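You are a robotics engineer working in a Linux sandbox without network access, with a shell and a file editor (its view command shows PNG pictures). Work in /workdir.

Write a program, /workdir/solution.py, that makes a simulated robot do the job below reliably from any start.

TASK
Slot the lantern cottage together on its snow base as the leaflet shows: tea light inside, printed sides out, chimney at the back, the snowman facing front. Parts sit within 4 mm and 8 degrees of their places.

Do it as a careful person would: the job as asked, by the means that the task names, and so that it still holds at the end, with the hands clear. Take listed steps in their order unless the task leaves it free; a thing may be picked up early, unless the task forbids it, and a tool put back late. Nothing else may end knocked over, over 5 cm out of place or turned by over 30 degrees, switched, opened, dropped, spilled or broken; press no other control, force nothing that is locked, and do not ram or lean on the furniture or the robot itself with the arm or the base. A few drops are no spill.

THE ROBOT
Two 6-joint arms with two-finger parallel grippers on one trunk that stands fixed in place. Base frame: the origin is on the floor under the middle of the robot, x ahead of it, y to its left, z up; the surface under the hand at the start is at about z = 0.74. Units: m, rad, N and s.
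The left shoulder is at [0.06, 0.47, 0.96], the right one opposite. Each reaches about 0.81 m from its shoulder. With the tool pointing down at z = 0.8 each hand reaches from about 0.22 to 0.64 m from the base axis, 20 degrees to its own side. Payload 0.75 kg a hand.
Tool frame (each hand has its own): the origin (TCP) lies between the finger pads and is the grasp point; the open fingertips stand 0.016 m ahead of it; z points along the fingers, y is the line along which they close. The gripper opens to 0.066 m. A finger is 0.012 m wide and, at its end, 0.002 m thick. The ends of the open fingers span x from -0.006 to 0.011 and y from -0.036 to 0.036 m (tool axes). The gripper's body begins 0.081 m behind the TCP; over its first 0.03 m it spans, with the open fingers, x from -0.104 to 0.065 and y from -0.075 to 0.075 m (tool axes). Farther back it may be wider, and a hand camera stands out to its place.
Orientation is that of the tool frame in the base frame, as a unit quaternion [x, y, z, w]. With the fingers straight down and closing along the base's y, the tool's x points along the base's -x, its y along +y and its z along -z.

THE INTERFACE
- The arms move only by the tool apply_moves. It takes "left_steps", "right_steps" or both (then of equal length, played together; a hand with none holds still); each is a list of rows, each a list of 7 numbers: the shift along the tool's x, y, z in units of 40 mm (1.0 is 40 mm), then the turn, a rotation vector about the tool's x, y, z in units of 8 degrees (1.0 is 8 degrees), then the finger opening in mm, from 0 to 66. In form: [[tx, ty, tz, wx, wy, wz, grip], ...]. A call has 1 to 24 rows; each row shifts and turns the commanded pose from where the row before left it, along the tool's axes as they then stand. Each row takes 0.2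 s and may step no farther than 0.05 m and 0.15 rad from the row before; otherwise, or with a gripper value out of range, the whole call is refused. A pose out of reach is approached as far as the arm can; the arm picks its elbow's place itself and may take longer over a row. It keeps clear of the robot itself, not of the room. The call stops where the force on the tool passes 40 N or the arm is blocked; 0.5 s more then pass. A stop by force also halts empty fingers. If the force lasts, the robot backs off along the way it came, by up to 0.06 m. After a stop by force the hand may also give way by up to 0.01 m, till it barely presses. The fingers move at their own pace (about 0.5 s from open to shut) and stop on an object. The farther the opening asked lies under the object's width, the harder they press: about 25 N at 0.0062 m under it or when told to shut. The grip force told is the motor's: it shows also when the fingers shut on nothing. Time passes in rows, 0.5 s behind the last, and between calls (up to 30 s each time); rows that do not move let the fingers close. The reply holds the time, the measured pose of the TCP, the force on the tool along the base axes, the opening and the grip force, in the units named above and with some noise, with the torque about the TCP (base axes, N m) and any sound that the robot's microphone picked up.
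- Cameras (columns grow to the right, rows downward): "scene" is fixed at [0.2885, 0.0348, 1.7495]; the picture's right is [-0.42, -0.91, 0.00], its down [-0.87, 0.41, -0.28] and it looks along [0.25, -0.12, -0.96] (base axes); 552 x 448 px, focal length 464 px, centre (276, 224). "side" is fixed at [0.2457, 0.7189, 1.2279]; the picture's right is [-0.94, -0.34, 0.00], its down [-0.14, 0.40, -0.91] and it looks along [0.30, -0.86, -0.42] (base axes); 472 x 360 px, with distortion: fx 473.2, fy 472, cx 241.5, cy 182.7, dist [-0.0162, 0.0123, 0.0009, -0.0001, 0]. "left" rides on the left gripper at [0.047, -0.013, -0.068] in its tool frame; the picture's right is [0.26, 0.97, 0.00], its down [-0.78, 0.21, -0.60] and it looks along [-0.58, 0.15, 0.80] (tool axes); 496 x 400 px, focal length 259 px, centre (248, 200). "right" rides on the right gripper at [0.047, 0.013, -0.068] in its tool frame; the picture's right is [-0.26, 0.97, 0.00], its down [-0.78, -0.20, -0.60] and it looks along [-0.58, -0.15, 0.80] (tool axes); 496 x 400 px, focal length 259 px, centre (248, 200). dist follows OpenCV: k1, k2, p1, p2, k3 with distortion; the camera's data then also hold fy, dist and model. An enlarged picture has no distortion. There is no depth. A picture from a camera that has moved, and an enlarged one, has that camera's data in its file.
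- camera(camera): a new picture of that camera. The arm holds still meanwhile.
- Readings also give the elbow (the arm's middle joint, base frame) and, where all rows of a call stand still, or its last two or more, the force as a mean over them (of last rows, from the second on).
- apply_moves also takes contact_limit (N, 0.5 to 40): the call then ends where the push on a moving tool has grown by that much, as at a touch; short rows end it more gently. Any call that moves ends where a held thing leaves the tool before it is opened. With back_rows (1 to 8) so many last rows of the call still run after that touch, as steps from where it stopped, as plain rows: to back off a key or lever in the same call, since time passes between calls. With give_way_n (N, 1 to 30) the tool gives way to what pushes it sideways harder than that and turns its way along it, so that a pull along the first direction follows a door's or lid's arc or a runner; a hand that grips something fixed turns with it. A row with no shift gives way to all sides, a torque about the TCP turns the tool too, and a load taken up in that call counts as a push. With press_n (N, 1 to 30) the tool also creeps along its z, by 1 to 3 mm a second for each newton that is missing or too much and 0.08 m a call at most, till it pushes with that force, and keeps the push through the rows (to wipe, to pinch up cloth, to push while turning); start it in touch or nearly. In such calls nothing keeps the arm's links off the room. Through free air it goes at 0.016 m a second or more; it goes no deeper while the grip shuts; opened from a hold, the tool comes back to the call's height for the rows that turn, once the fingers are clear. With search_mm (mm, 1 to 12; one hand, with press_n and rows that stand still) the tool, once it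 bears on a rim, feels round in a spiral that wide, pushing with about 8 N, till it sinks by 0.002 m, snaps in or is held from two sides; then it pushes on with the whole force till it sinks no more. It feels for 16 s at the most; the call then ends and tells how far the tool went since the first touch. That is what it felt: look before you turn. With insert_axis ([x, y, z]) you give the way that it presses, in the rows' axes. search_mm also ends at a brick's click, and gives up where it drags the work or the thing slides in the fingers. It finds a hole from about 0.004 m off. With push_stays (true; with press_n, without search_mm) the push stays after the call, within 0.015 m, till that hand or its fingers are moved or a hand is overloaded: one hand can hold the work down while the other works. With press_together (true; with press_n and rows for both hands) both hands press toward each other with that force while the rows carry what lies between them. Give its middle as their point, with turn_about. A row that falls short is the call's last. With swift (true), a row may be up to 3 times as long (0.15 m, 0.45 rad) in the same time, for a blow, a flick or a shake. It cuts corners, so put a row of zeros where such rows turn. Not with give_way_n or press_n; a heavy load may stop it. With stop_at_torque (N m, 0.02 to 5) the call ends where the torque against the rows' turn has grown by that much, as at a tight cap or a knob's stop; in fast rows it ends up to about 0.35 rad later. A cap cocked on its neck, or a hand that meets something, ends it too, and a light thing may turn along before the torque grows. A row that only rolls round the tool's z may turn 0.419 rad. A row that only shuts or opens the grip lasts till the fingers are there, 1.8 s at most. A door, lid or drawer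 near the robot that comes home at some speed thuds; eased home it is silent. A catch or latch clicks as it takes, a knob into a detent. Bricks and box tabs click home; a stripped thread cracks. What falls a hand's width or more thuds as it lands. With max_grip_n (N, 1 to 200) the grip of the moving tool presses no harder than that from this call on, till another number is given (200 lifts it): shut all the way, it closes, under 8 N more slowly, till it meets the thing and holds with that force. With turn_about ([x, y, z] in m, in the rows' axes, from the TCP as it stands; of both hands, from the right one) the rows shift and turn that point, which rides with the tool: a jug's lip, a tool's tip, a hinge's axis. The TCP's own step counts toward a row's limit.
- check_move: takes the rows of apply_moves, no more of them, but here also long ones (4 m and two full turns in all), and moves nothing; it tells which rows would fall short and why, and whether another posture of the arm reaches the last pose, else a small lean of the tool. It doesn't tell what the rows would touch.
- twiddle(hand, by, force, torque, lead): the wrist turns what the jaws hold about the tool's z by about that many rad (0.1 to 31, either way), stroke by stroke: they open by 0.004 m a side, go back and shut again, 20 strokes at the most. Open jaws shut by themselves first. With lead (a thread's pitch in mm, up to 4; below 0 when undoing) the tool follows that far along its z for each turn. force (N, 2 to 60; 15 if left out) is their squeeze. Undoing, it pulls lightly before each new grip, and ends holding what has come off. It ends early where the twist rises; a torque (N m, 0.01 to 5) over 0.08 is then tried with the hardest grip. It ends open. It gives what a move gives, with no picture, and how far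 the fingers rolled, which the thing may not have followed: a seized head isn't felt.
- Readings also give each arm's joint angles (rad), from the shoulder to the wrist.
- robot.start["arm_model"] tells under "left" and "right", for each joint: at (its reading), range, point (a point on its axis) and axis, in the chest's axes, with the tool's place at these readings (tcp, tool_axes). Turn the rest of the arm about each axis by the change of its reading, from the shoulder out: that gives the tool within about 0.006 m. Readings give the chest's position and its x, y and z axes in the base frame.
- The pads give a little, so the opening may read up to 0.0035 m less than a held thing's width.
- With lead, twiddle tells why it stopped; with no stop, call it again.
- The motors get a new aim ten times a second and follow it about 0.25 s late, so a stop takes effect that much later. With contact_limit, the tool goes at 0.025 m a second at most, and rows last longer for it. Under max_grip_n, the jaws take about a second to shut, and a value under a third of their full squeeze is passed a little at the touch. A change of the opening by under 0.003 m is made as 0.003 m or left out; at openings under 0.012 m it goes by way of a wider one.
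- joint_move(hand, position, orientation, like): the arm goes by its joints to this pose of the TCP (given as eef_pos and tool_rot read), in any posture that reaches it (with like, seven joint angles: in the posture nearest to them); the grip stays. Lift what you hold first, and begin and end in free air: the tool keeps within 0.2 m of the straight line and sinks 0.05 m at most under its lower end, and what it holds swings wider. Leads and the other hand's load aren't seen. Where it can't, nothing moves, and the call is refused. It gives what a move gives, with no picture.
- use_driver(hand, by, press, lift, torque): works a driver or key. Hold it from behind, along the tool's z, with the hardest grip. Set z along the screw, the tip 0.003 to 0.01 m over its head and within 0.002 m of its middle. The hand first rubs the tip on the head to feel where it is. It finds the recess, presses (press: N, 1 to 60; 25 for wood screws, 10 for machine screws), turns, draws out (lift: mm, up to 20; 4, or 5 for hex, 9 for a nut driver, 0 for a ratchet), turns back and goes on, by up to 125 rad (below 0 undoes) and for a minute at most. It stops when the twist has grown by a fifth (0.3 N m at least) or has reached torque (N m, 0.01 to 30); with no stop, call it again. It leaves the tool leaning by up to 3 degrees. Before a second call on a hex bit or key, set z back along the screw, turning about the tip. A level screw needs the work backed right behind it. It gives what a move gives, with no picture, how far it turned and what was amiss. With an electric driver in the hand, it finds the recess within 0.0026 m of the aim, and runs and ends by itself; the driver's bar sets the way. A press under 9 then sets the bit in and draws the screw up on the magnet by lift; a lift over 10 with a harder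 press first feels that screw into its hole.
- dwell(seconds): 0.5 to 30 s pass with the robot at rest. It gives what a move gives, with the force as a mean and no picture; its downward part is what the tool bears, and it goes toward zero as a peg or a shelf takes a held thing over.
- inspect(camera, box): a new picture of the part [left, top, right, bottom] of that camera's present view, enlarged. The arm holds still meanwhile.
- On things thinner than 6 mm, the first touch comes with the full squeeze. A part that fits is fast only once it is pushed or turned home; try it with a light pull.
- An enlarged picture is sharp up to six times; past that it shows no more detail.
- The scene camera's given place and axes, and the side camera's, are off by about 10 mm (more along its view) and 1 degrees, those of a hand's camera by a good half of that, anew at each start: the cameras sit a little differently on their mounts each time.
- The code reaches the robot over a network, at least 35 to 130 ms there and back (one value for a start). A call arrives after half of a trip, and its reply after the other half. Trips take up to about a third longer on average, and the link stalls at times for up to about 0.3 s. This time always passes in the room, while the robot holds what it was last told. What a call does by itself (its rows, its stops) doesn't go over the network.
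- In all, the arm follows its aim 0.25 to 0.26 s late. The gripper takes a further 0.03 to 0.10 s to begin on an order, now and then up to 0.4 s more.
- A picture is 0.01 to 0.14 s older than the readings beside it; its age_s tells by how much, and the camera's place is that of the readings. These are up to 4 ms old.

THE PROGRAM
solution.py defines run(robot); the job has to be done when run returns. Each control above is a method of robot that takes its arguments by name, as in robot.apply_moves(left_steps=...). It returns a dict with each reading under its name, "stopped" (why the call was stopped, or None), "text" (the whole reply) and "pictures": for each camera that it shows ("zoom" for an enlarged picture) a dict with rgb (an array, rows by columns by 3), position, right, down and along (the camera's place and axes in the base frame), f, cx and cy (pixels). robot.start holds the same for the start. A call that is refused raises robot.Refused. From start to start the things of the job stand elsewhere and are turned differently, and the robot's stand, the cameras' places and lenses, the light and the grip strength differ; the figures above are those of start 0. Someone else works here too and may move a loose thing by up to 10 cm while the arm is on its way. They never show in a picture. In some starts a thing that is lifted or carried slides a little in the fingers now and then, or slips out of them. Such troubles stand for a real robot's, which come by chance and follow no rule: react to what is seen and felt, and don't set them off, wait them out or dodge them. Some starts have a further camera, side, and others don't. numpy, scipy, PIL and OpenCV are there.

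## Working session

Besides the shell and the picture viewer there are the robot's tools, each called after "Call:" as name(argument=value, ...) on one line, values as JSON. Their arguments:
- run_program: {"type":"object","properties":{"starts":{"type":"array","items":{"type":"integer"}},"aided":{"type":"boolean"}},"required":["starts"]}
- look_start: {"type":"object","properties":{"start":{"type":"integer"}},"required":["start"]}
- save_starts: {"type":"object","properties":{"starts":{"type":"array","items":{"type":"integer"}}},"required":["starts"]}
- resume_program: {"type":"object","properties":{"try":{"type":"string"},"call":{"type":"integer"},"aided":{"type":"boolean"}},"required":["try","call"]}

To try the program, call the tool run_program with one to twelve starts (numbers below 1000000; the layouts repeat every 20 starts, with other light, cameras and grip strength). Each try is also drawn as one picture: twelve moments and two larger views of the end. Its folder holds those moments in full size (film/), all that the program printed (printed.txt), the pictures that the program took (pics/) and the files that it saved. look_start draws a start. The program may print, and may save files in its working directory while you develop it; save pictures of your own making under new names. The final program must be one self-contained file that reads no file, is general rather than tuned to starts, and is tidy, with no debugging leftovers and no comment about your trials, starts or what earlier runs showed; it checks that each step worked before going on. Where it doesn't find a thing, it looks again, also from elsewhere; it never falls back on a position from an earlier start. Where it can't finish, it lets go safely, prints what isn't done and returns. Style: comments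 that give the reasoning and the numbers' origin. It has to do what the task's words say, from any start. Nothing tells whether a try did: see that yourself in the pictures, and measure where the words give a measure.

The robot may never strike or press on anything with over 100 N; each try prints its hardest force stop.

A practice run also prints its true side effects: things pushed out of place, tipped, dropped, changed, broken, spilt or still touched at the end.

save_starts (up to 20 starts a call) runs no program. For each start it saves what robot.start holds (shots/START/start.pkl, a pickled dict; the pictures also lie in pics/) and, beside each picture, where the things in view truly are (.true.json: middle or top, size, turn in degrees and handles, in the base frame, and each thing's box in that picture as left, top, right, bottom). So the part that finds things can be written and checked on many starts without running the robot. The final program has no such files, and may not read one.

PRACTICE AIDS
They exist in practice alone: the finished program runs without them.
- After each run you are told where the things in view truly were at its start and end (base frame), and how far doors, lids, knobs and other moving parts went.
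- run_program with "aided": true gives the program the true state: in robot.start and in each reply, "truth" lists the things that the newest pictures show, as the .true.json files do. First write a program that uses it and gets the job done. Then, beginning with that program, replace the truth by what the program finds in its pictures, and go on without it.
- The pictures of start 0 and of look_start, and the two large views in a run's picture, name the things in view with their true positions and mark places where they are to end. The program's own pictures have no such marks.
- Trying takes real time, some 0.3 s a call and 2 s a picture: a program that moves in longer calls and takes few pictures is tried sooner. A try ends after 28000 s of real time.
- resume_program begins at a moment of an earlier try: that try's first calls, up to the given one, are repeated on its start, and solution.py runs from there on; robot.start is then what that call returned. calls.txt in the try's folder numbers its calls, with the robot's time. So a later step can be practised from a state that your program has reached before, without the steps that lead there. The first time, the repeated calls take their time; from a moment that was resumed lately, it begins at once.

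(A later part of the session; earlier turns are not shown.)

```bash
cd /workdir; cat dev/p4_vision.py; cat dev/hooks.py dev/mk.sh
```

```text
# ---------------------------------------------------------------------------------------------
# Seeing: the models are drawn into a picture's view, their edges are sought along their normals,
# and the poses of cameras and parts are fitted to what is found.
# ---------------------------------------------------------------------------------------------

class Node:
    """A pose relative to a parent (None: the board), and perhaps a shape that rides with it."""

    def __init__(self, pose=np.eye(4), parent=None, shape=None, name="", sharp=True):
        self.pose, self.parent, self.shape, self.name = pose.copy(), parent, shape, name
        self.sharp = sharp  # False: it hides what lies behind it, but its edges aren't used

    def world(self):
        return self.pose if self.parent is None else self.parent.world() @ self.pose

    def attach(self, parent):
        self.pose = self.world() if parent is None else inverse(parent.world()) @ self.world()
        self.parent = parent

    def blunt(self):
        return Node(self.pose, self.parent, self.shape, sharp=False)

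    def rides_on(self, node):
        return self is node or (self.parent is not None and self.parent.rides_on(node))


def features(rgb):
    """Brightness and two colour axes from the logs of the channels. Differences of these don't
    depend on exposure or colour cast. Brightness counts less, as shadows change it most."""
    r, g, b = np.moveaxis(np.log(np.asarray(rgb, np.float32) + 14), -1, 0)
    return np.stack([(r + g + b) * 0.25, (r - b) * 0.7, (r + b - 2 * g) * 0.5], -1).astype(np.float32)


def sample(image, uv):
    uv = np.asarray(uv, np.float32)
    flat = uv.reshape(-1, 2)
    count = len(flat)
    flat = np.pad(flat, ((0, -count % 1000), (0, 0))).reshape(-1, 1000, 2)  # remap limits each side
    got = cv2.remap(image, flat, None, cv2.INTER_LINEAR, borderMode=cv2.BORDER_REPLICATE)
    return got.reshape(-1, 3)[:count].reshape(*uv.shape[:-1], 3)


def edge_score(step, expected):
    """From 0 to 1: how well a measured step of the features agrees with the expected one."""
    size = np.linalg.norm(expected, axis=-1)
    along = (step * expected).sum(-1) / size
    across = np.sqrt(np.maximum((step * step).sum(-1) - along * along, 0))
    return np.clip((along - 0.7 * across) / (0.55 * size), 0, 1)


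class Picture:
    NEAR = 8.0

    def __init__(self, data, camera):
        self.rgb, self.camera = np.asarray(data["rgb"])[..., :3], camera
        self.f = float(data["f"])
        self.centre = np.array([data["cx"], data["cy"]]) - 0.5  # to the index of the pixel's middle
        self.size = np.array(self.rgb.shape[1::-1])
        self.backdrop = WOOD  # what shows where no model does
        self._smoothed = {}

    def without_colours(self):
        """Each pixel's strongest channel: black things then stand out alike from all others."""
        self.rgb, self.backdrop = np.repeat(self.rgb.max(-1, keepdims=True), 3, -1), (130, 130, 130)
        return self

    def around(self, point, half):
        """The part of the picture within so many pixels of where it shows a point."""
        low = np.clip(self.project(point) - half, 0, self.size - 20).astype(int)
        cx, cy = self.centre + 0.5 - low
        rgb = self.rgb[low[1]:low[1] + int(2 * half), low[0]:low[0] + int(2 * half)]
        return Picture({"rgb": rgb, "f": self.f, "cx": cx, "cy": cy}, self.camera)

    def smoothed(self, sigma):
        if sigma not in self._smoothed:
            self._smoothed[sigma] = cv2.GaussianBlur(self.rgb.astype(np.float32), (0, 0), sigma)
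        return self._smoothed[sigma]

    def pixel(self, points):
        """Pixels of points that are given in the camera's frame."""
        return points[..., :2] / points[..., 2:] * self.f + self.centre

    def project(self, points):
        return self.pixel(apply(inverse(self.camera.world()), points))

    def at_height(self, uv, z):
        """The points of the plane at this height that the pixels show."""
        camera = self.camera.world()
        rays = np.concatenate([(uv - self.centre) / self.f, np.ones_like(uv[..., :1])], -1) @ camera[:3, :3].T
        return camera[:3, 3] + rays * (z - camera[2, 3]) / np.minimum(rays[..., 2:], -1e-3)

    def inside(self, uv, margin=0):
        return ((uv >= margin) & (uv <= self.size - 1 - margin)).all(-1)

    def clipped(self, loop):
        """The part of a loop that lies in front of the camera."""
        if loop[:, 2].min() >= self.NEAR:
            return loop
        out = []
        for a, b in zip(np.roll(loop, 1, 0), loop):
            if (a[2] < self.NEAR) != (b[2] < self.NEAR):
                out.append(a + (b - a) * (self.NEAR - a[2]) / (b[2] - a[2]))
            if b[2] >= self.NEAR:
                out.append(b)
        return np.array(out).reshape(-1, 3)

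    def sees(self, points):
        """False if these camera-frame points all lie beyond one border of the view."""
        low, high = -self.centre / self.f, (self.size - self.centre) / self.f
        xy, z = points[:, :2], points[:, 2:]
        return not ((xy < low * z).all(0).any() or (xy > high * z).all(0).any())

    def draw(self, bodies):
        """Which face each pixel shows, and for each face its body, plane and features."""
        width, height = self.size
        ids, nearness = np.zeros((height, width), np.int32), np.zeros((height, width), np.float32)
        rays_u = ((np.arange(width) - self.centre[0]) / self.f).astype(np.float32)
        rays_v = ((np.arange(height) - self.centre[1]) / self.f).astype(np.float32)
        owners, planes, colours = [-1], [[0, 0, 0, -1e9]], [self.backdrop]
        to_camera = inverse(self.camera.world())
        for index, body in enumerate(bodies):
            world = body.world()
            pose, shape = to_camera @ world, body.shape
            if not self.sees(apply(pose, shape.edges().reshape(-1, 3))):
                continue
            normals = np.array(shape.normals) @ pose[:3, :3].T
            offsets = np.array(shape.offsets) + normals @ pose[:3, 3]
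            light = 0.52 + 0.48 * np.maximum(np.array(shape.normals) @ world[2, :3], 0)  # from above
            for k in np.flatnonzero(offsets < -0.01):
                loops = [self.clipped(apply(pose, loop)) for loop in shape.loops[k]]
                if len(loops[0]) < 3:
                    continue
                loops = [self.pixel(loop) for loop in loops if len(loop) > 2]
                u0, v0 = np.maximum(np.floor(loops[0].min(0)), 0).astype(int)
                u1, v1 = np.minimum(np.ceil(loops[0].max(0)) + 1, self.size).astype(int)
                if u0 >= u1 or v0 >= v1:
                    continue
                mask = np.zeros((v1 - v0, u1 - u0), np.uint8)
                cv2.fillPoly(mask, [np.rint((loop - (u0, v0)) * 8).astype(np.int32) for loop in loops], 1, shift=3)
                a, b, c = (normals[k] / offsets[k]).astype(np.float32)
                near = a * rays_u[u0:u1] + b * rays_v[v0:v1, None] + c
                shown = (mask > 0) & (near > nearness[v0:v1, u0:u1])
                nearness[v0:v1, u0:u1][shown] = near[shown]
                ids[v0:v1, u0:u1][shown] = len(owners)
                owners.append(index)
                planes.append([*normals[k], offsets[k]])
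                colours.append(np.array(shape.colours[k]) * light[k])
        return ids, np.array(owners), np.array(planes, float), np.array(colours, float)

    def misfit(self, bodies, cast=0):
        """How each pixel differs from the drawn models, and the index of the body that it shows."""
        ids, owners, _, colours = self.draw(bodies)
        return features(self.smoothed(0.8)) - features(colours)[ids] - cast, owners[ids]

    def spread_over(self, ends, pose, spacing):
        """Places on the edges, evenly spaced in the picture and clear of its border, and their ways."""
        seen = apply(pose, ends)
        low, high = (4 - self.centre) / self.f, (self.size - 5 - self.centre) / self.f
        room = np.concatenate([seen[..., :2] - low * seen[..., 2:], high * seen[..., 2:] - seen[..., :2],
                               seen[..., 2:] - 2 * self.NEAR], -1)
        a, b = room[:, 0], room[:, 1]
        cut = a / np.where(a == b, 1e-9, a - b)
        first, last = np.where(a < 0, cut, 0).max(1), np.where(b < 0, cut, 1).min(1)
        keep = (first < last) & ~((a < 0) & (b < 0)).any(1)
        way = (ends[:, 1] - ends[:, 0])[keep]
        ends = ends[keep, :1] + way[:, None] * np.c_[first, last][keep, :, None]
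        seen = apply(pose, ends)
        span = np.linalg.norm(np.diff(self.pixel(seen), axis=1)[:, 0], axis=1)
        counts = np.rint(span / spacing + 0.2).astype(int)
        which = np.repeat(np.arange(len(ends)), counts)
        part = (np.arange(len(which)) - np.repeat(np.cumsum(counts) - counts, counts) + 0.5) / counts[which]
        near, far = seen[which, 0, 2], seen[which, 1, 2]
        part = (part * near / (part * near + (1 - part) * far))[:, None]
        way = way / np.linalg.norm(way, axis=1)[:, None]
        return ends[which, 0] * (1 - part) + ends[which, 1] * part, way[which]

    def marks(self, bodies, spacing=7):
        """Points on the visible edges: their body, their place and way on it, the expected step."""
        ids, owners, planes, colours = self.draw(bodies)
        looks = features(colours)
        to_camera = inverse(self.camera.world())
        out = []
        for index, body in enumerate(bodies):
            if not body.sharp or index not in owners:
                continue
            pose = to_camera @ body.world()
            place, way = self.spread_over(body.shape.edges(), pose, spacing)
            points, uv, normal = self.trace(pose, place, way)
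            sides = [ids[tuple(np.rint(uv + s * normal).astype(int).T[::-1])] for s in (-1.8, 1.8)]
            gaps = [(planes[s, :3] * points).sum(1) - planes[s, 3] for s in sides]
            # Visible: in front of what is drawn on both sides, and on a face of its own on one.
            keep = (gaps[0] > -0.05) & (gaps[1] > -0.05)
            keep &= np.any([(owners[s] == index) & (g < 0.05) for s, g in zip(sides, gaps)], 0)
            step = looks[sides[1]] - looks[sides[0]]
            keep &= np.linalg.norm(step, axis=1) > 0.33  # weaker steps are lost in the shading
            out.append((body, place[keep], way[keep], step[keep]))
        return [mark for mark in out if len(mark[1])]

    def trace(self, pose, place, way):
        points = apply(pose, place)
        uv = self.pixel(points)
        along = self.pixel(points + 0.01 * way @ pose[:3, :3].T) - uv
        along /= np.linalg.norm(along, axis=1)[:, None] + 1e-12
        return points, uv, along[:, ::-1] * (-1, 1)

    def traced(self, body, place, way):
        return self.trace(inverse(self.camera.world()) @ body.world(), place, way)

    def seek(self, uv, normal, step, reach):
        """The offset along each normal to the best fitting edge within reach, and its score."""
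        line = np.arange(-reach - 3, reach + 4)
        colours = sample(self.smoothed(0.8), uv[:, None] + line[:, None] * normal[:, None])
        profile = features(colours)
        score = edge_score(profile[:, 4:] - profile[:, :-4], step[:, None])
        slope = np.linalg.norm(colours[:, 3:-1] - colours[:, 1:-3], axis=-1)  # logs would shift its peak
        before, here, after = slope[:, :-2], slope[:, 1:-1], slope[:, 2:]
        offsets = line[3:-3]
        score = score[:, 1:-1] * ((here >= before) & (here > after))
        score *= self.inside(uv[:, None] + offsets[:, None] * normal[:, None], 2)
        best = np.argmax(score * np.exp(-0.7 * (offsets / reach) ** 2), axis=1)
        rows = np.arange(len(uv))
        before, here, after = before[rows, best], here[rows, best], after[rows, best]
        fine = 0.5 * (after - before) / np.maximum(2 * here - before - after, 1e-6)
        return offsets[best] + np.clip(fine, -0.5, 0.5), score[rows, best]

    def agreement(self, uv, normal, step, offsets, sigma):
        """The mean edge score of the marks when they are moved by each of the offsets."""
        image, at = features(self.smoothed(sigma)), uv + offsets[:, None]
        gap = (1.3 * sigma + 0.7) * normal
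        score = edge_score(sample(image, at + gap) - sample(image, at - gap), step)
        return (score * self.inside(at, 2)).mean(1)

    def best_shift(self, marks, reach, rolls=(0,)):
        """The shift (px) and the turn about the picture's centre that suit the marks best."""
        traced = [self.traced(*mark[:3]) for mark in marks]
        uv, normal = (np.concatenate([t[i] for t in traced]) for i in (1, 2))
        step = np.concatenate([mark[3] for mark in marks])
        uv, normal, step = (a[::len(a) // 260 + 1] for a in (uv, normal, step))
        pitch = max(2, int(round(reach / 16)))
        line = np.arange(-(reach // pitch), reach // pitch + 1) * pitch
        offsets = np.stack(np.meshgrid(line, line), -1).reshape(-1, 2)
        liking = 1 - 0.1 * (np.linalg.norm(offsets, axis=1) / reach) ** 2
        results = []
        for roll in rolls:
            rot = turn(Z_AXIS, roll)[:2, :2]
            scores = liking * self.agreement((uv - self.centre) @ rot.T + self.centre, normal @ rot.T,
                                             step, offsets, 0.7 * pitch)
            results.append((scores.max(), roll, *offsets[scores.argmax()]))
        _, roll, du, dv = max(results)
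        return np.array([du, dv]), roll, uv.mean(0)

    def aim_camera(self, bodies, reach, rolls=(0,)):
        """A coarse search: turns the camera so that the fixed edges fall on those in the picture."""
        marks = [m for m in self.marks(bodies) if not m[0].rides_on(self.camera)]
        if marks:
            move, roll, middle = self.best_shift(marks, reach, rolls)
            rolled = turn(Z_AXIS, roll)
            old = unit(apply(rolled, [*(middle - self.centre), self.f]))
            new = unit([*(old[:2] / old[2] * self.f + move), self.f])
            swing = frame(Rotation.from_rotvec(np.cross(old, new)).as_matrix())
            self.camera.pose = self.camera.pose @ inverse(swing @ rolled)


class Fit:
    """Fits the poses of some nodes to the edges in some pictures.

    free maps each node to its uncertainty before the fit: six sigmas (mm, degrees) along and about
    its own axes, or a covariance. reaches are the distances (px) over which edges are sought, one
    for each round. prior gives the expected poses where they differ from the starting ones.
    """

    def __init__(self, pictures, bodies, free, reaches=(10, 5, 3), prior=None):
        self.picture, self.free = pictures[0], list(free)
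        expected = [(prior or {}).get(node, node.pose).copy() for node in self.free]
        spreads = [np.asarray(s, float) for s in free.values()]
        stiffness = [np.linalg.inv(s if s.ndim == 2 else np.diag(s ** 2)) for s in spreads]
        for reach in reaches:
            self.matches = []
            for picture in pictures:
                for body, place, way, step in picture.marks(bodies):
                    _, uv, normal = picture.traced(body, place, way)
                    offset, score = picture.seek(uv, normal, step, reach)
                    self.matches.append((picture, body, place, way, uv + offset[:, None] * normal, score))
            for width in np.geomspace(1.5 * reach, max(0.5 * reach, 1.6), 5):
                self.improve(expected, stiffness, width)

    def misses(self, picture, body, place, way, found):
        points, uv, normal = picture.traced(body, place, way)
        return points, normal, ((found - uv) * normal).sum(1)

    def improve(self, expected, stiffness, width):
        """One Gauss-Newton step with Tukey's weights, which drop misses beyond width (px)."""
        size = 6 * len(self.free)
        matrix, pull = np.zeros((size, size)), np.zeros(size)
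        for k, node in enumerate(self.free):
            own = slice(6 * k, 6 * k + 6)
            matrix[own, own] += stiffness[k]
            pull[own] += stiffness[k] @ to_six(inverse(node.pose) @ expected[k])
        for picture, body, place, way, found, score in self.matches:
            points, normal, miss = self.misses(picture, body, place, way, found)
            depth = points[:, 2:]
            slope = picture.f / depth * np.c_[normal, -(normal * points[:, :2] / depth).sum(1)]
            rows = np.zeros((len(miss), size))
            for k, node in enumerate(self.free):
                sign = int(body.rides_on(node)) - int(picture.camera.rides_on(node))
                if sign:
                    to_node = inverse(node.world()) @ picture.camera.world()
                    push = slope @ to_node[:3, :3].T
                    rows[:, 6 * k:6 * k + 6] = sign * np.c_[push, np.cross(apply(to_node, points), push) * DEG]
            # Neighbouring marks err alike, so each counts as good to 1.5 px only.
            weight = score * np.maximum(1 - (miss / width) ** 2, 0) ** 2 / 1.5 ** 2
            matrix += rows.T @ (rows * weight[:, None])
            pull += rows.T @ (weight * miss)
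        self.covariance = np.linalg.inv(matrix)
        for node, change in zip(self.free, (self.covariance @ pull).reshape(-1, 6)):
            node.pose = node.pose @ to_pose(change)

    def spread(self, node):
        k = 6 * self.free.index(node)
        return self.covariance[k:k + 6, k:k + 6]

    def support(self, bodies=None, picture=None):
        """The share of the expected edge marks that were found in place, and their number."""
        hits = total = 0
        for match in self.matches:
            if (bodies is None or match[1] in bodies) and picture in (None, match[0]):
                hits += int(((np.abs(self.misses(*match[:5])[2]) < 1.5) & (match[5] > 0.25)).sum())
                total += len(match[5])
        return hits / max(total, 1), hits



# ===== development hooks =====
import pickle, copy, traceback, time, os, builtins
np.set_printoptions(precision=1,suppress=True,linewidth=200)
TIMES={}; LOG=[]; CALLS=[0]; NOW=[0]; TR=[]; BRIEF=[]; JOB=[None]; TRUTH=[None]
def tr(*a): TR.append(' '.join(map(str,a)))
def brief(*a): tr('***',*a); BRIEF.append(f'c{CALLS[0]} '+' '.join(map(str,a)))
def _overlay(pic,fit):
    im=np.ascontiguousarray(pic.rgb).copy()
    for m in fit.matches:
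        if m[0] is pic:
            uv=pic.traced(*m[1:4])[1]; miss=fit.misses(*m[:5])[2]
            for u,e,s in zip(uv,miss,m[5]):
                cv2.circle(im,tuple(np.rint(u).astype(int)),1,(0,255,0) if abs(e)<1.5 and s>.25 else (255,0,255),-1)
    return im
def _state(scene):
    return dict(reck=copy.deepcopy(scene.reckoner.__dict__),base=scene.base.pose.copy(),
      parts={n:(p.pose.copy(),p.parent.name if p.parent else None,p.known,p.placed,p.spread.copy()) for n,p in scene.parts.items()},
      arms={a.side:dict(joints=a.joints.copy(),hand=a.hand.pose.copy(),mount=a.camera.pose.copy(),opening=a.opening,aim=a.aim.copy(),sag=a.sag.copy(),grip=a.grip,reading=a.reading.copy()) for a in scene.rig.arms})
_Fit=Fit; LAST=[None]
class Fit(_Fit):
    def __init__(s,*a,**k): _Fit.__init__(s,*a,**k); LAST[0]=s
def _log(scene,arm,picture,st,im,**k):
    LOG.append(dict(side=arm.side,pic=dict(rgb=picture.rgb,f=picture.f,cx=picture.centre[0]+.5,cy=picture.centre[1]+.5),state=st,after=_state(scene),overlay=im,call=CALLS[0],truth=TRUTH[0],home=JOB[0].rig.home if JOB[0] else None,**k)); return len(LOG)-1
_reg=Scene.register
def _register(self,arm,picture,unsure=None):
    st=_state(self); before=arm.hand.pose.copy(); ok=_reg(self,arm,picture,unsure); f=LAST[0]
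    i=_log(self,arm,picture,st,_overlay(picture,f),ok=ok,blunt=[n for n,p in self.parts.items() if p is unsure])
    fx=[b for b in self.things() if not b.rides_on(arm.hand)]
    tr(f'  #{i} c{CALLS[0]} {arm.side[0]} z{picture.f/259.2:.1f}','ok' if ok else 'FAIL','%.2f/%d'%f.support(fx),'dh',to_six(inverse(before)@arm.hand.pose))
    if not ok: brief('regfail',i)
    return ok
Scene.register=_register
_meas=Scene.measure
def _measure(self,picture,arm,part,guesses,spread):
    if LOG[-1]['pic']['rgb'] is not picture.rgb:
        i=_log(self,arm,picture,_state(self),np.ascontiguousarray(picture.rgb).copy()); tr(f'  #{i} c{CALLS[0]} {arm.side[0]} z{picture.f/259.2:.1f}')
    elif not TR[-1].startswith('  #'): tr('  #')
    before=part.pose.copy(); r=_meas(self,picture,arm,part,guesses,spread); e=LOG[-1]
    e['measure']=dict(part=part.name,guesses=guesses,spread=spread); e['after']=_state(self)
    for b,pl,w,s in picture.marks(self.bodies(arm)):
        if b is part:
            _,uv,nm=picture.traced(b,pl,w); off,sc=picture.seek(uv,nm,s,3)
            for u,o,q in zip(uv,off,sc): cv2.circle(e['overlay'],tuple(np.rint(u).astype(int)),1,(0,255,255) if abs(o)<1.5 and q>.25 else (255,128,0),-1)
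    TR[-1]+=' | '+part.name+' %.2f/%d '%r+str(to_six(inverse(before)@part.pose))
    return r
Scene.measure=_measure
_search=Scene.search
def _search2(self,picture,arm,part):
    st=_state(self); r=_search(self,picture,arm,part); im=np.ascontiguousarray(picture.rgb).copy()
    if r:
        for b,pl,w,s in picture.marks(self.bodies(arm),4):
            if b is part:
                for u in picture.traced(b,pl,w)[1]: cv2.circle(im,tuple(np.rint(u).astype(int)),1,(255,255,0),-1)
    i=_log(self,arm,picture,st,im); tr(f'  #{i} c{CALLS[0]} search',part.name,r,apply(part.pose,part.middle),part.pose[:3,2].round(2).tolist(),round(heading(part.pose[:3,0]))); return r
Scene.search=_search2
def _trace(cls,name,show=lambda s,a,r:'',before=None):
    old=getattr(cls,name)
    def new(self,*a,**k):
        if before: tr(f'{name} c{CALLS[0]} t{NOW[0]:.0f}',before(self,a))
        try: r=old(self,*a,**k)
        except Trouble as e:
            if not hasattr(e,'told'): e.told=1; brief(name,'TROUBLE',e)
            raise
        if show: tr(f'  {name} c{CALLS[0]}',show(self,a,r))
        return r
    setattr(cls,name,new)
_settle=Arm.settle
def _settle2(s,point,place,*a,**k):
    ms=[]; f=s.aim_at
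    def g(*x,**y): f(*x,**y); ms.append(place-apply(s.hand.pose,point))
    s.aim_at=g
    try: r=_settle(s,point,place,*a,**k)
    finally: del s.aim_at
    tr(f'  settle c{CALLS[0]}',r,*ms); return r
Arm.settle=_settle2
_trace(Arm,'sink',lambda s,a,r:f'{a[1]:.1f} -> {apply(s.hand.pose,a[0])} F {s.force}')
_trace(Arm,'dip',lambda s,a,r:f'{a[1]:.1f} -> {apply(s.hand.pose,a[0])} F {s.force}')
_trace(Arm,'set_grip',lambda s,a,r:f'{s.side[0]} {a[0]} -> {s.opening:.1f}')
_trace(Hands,'travel',lambda s,a,r:f'{a[0].side[0]} to {a[1][:3,3]} err {gap_between(a[1],a[0].hand.pose)} t{NOW[0]:.0f}')
_trace(Hands,'grasp',None,lambda s,a:a[1].name+' lean %.0f'%(np.arccos(-(a[1].world()@a[2])[2,2])/DEG))
_trace(Hands,'seat',None,lambda s,a:a[1].name+f' {a[2].world()[:3,3]}')
_trace(Hands,'set_down',None,lambda s,a:a[1].name+f' {a[2][:3,3]}')
_trace(Hands,'let_go',None,lambda s,a:f'err {a[1].error()}')
_trace(Hands,'find',None,lambda s,a:a[0].name)
_trace(Hands,'slide',lambda s,a,r:f'board {to_six(s.rig.reckoner.board)}',lambda s,a:f'{to_six(a[0])}')
_trace(Scene,'calibrate',lambda s,a,r:f'{r} {a[0].camera.pose[:3,3]}')
_trace(Part,'sits',lambda s,a,r:f'{s.name} {r} {s.error()}')
_trace(Job,'review',lambda s,a,r:f'{r}',lambda s,a:'')
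_trace(Hands,'recover',None,lambda s,a:f'{a[0].name} lost={a[1]}')
_trace(Job,'locate_board',lambda s,a,r:f'{to_six(s.rig.reckoner.board)}')
_snap=Scene.snap
def _snap2(self,arm,*a,**k):
    p=_snap(self,arm,*a,**k); return p
def print(*a): brief('PRINT',*a)
_init=Job.__init__
def _init2(s,*a): _init(s,*a); JOB[0]=s
Job.__init__=_init2
class Counted:
    def __init__(s,robot): s._r=robot; s.start=robot.start; s.Refused=robot.Refused
    def __getattr__(s,n):
        f=getattr(s._r,n)
        def g(**k):
            CALLS[0]+=1; t=time.time(); r=f(**k); TIMES[n]=TIMES.get(n,0)+time.time()-t; NOW[0]=r.get('t',NOW[0])
            if NOW[0]>1150 and n=='camera': raise RuntimeError('time cap')
            if r.get('truth'): TRUTH[0]=r['truth']
            if r.get('stopped'): brief('STOPPED',r['stopped'])
            snd=[l for l in r['text'].split('\n') if 'sound' in l.lower() or 'heard' in l.lower()]
            if snd: brief('SOUND',snd)
            return r
        return g
_run=run
def run(robot):
    t=time.time(); t0=time.process_time()
    try: _run(Counted(robot))
    except Exception as e:
        tr(traceback.format_exc()); brief('EXC',repr(e))
        try:
            for c in ('left','right','scene'): robot.camera(camera=c)
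        except Exception: pass
    pickle.dump(LOG,open('log.pkl','wb')); open('trace.txt','w').write('\n'.join(TR)+'\n')
    builtins.print('; '.join(BRIEF)[-700:])
    builtins.print({k:int(v) for k,v in TIMES.items()},'placed',sum(p.placed for p in JOB[0].parts.values()),'real',int(time.time()-t),'cpu',int(time.process_time()-t0),'sim',int(NOW[0]),'calls',CALLS[0],'pics',len(LOG))
#!/bin/bash
cd /workdir; cat dev/p[1-8]_*.py ${1:-dev/p9_job.py} dev/hooks.py > solution.py; python3 -c "import solution"
```

```bash
cd /workdir; bash dev/mk.sh; cp solution.py bak/sol_032.py
```

```text
(no output)
```

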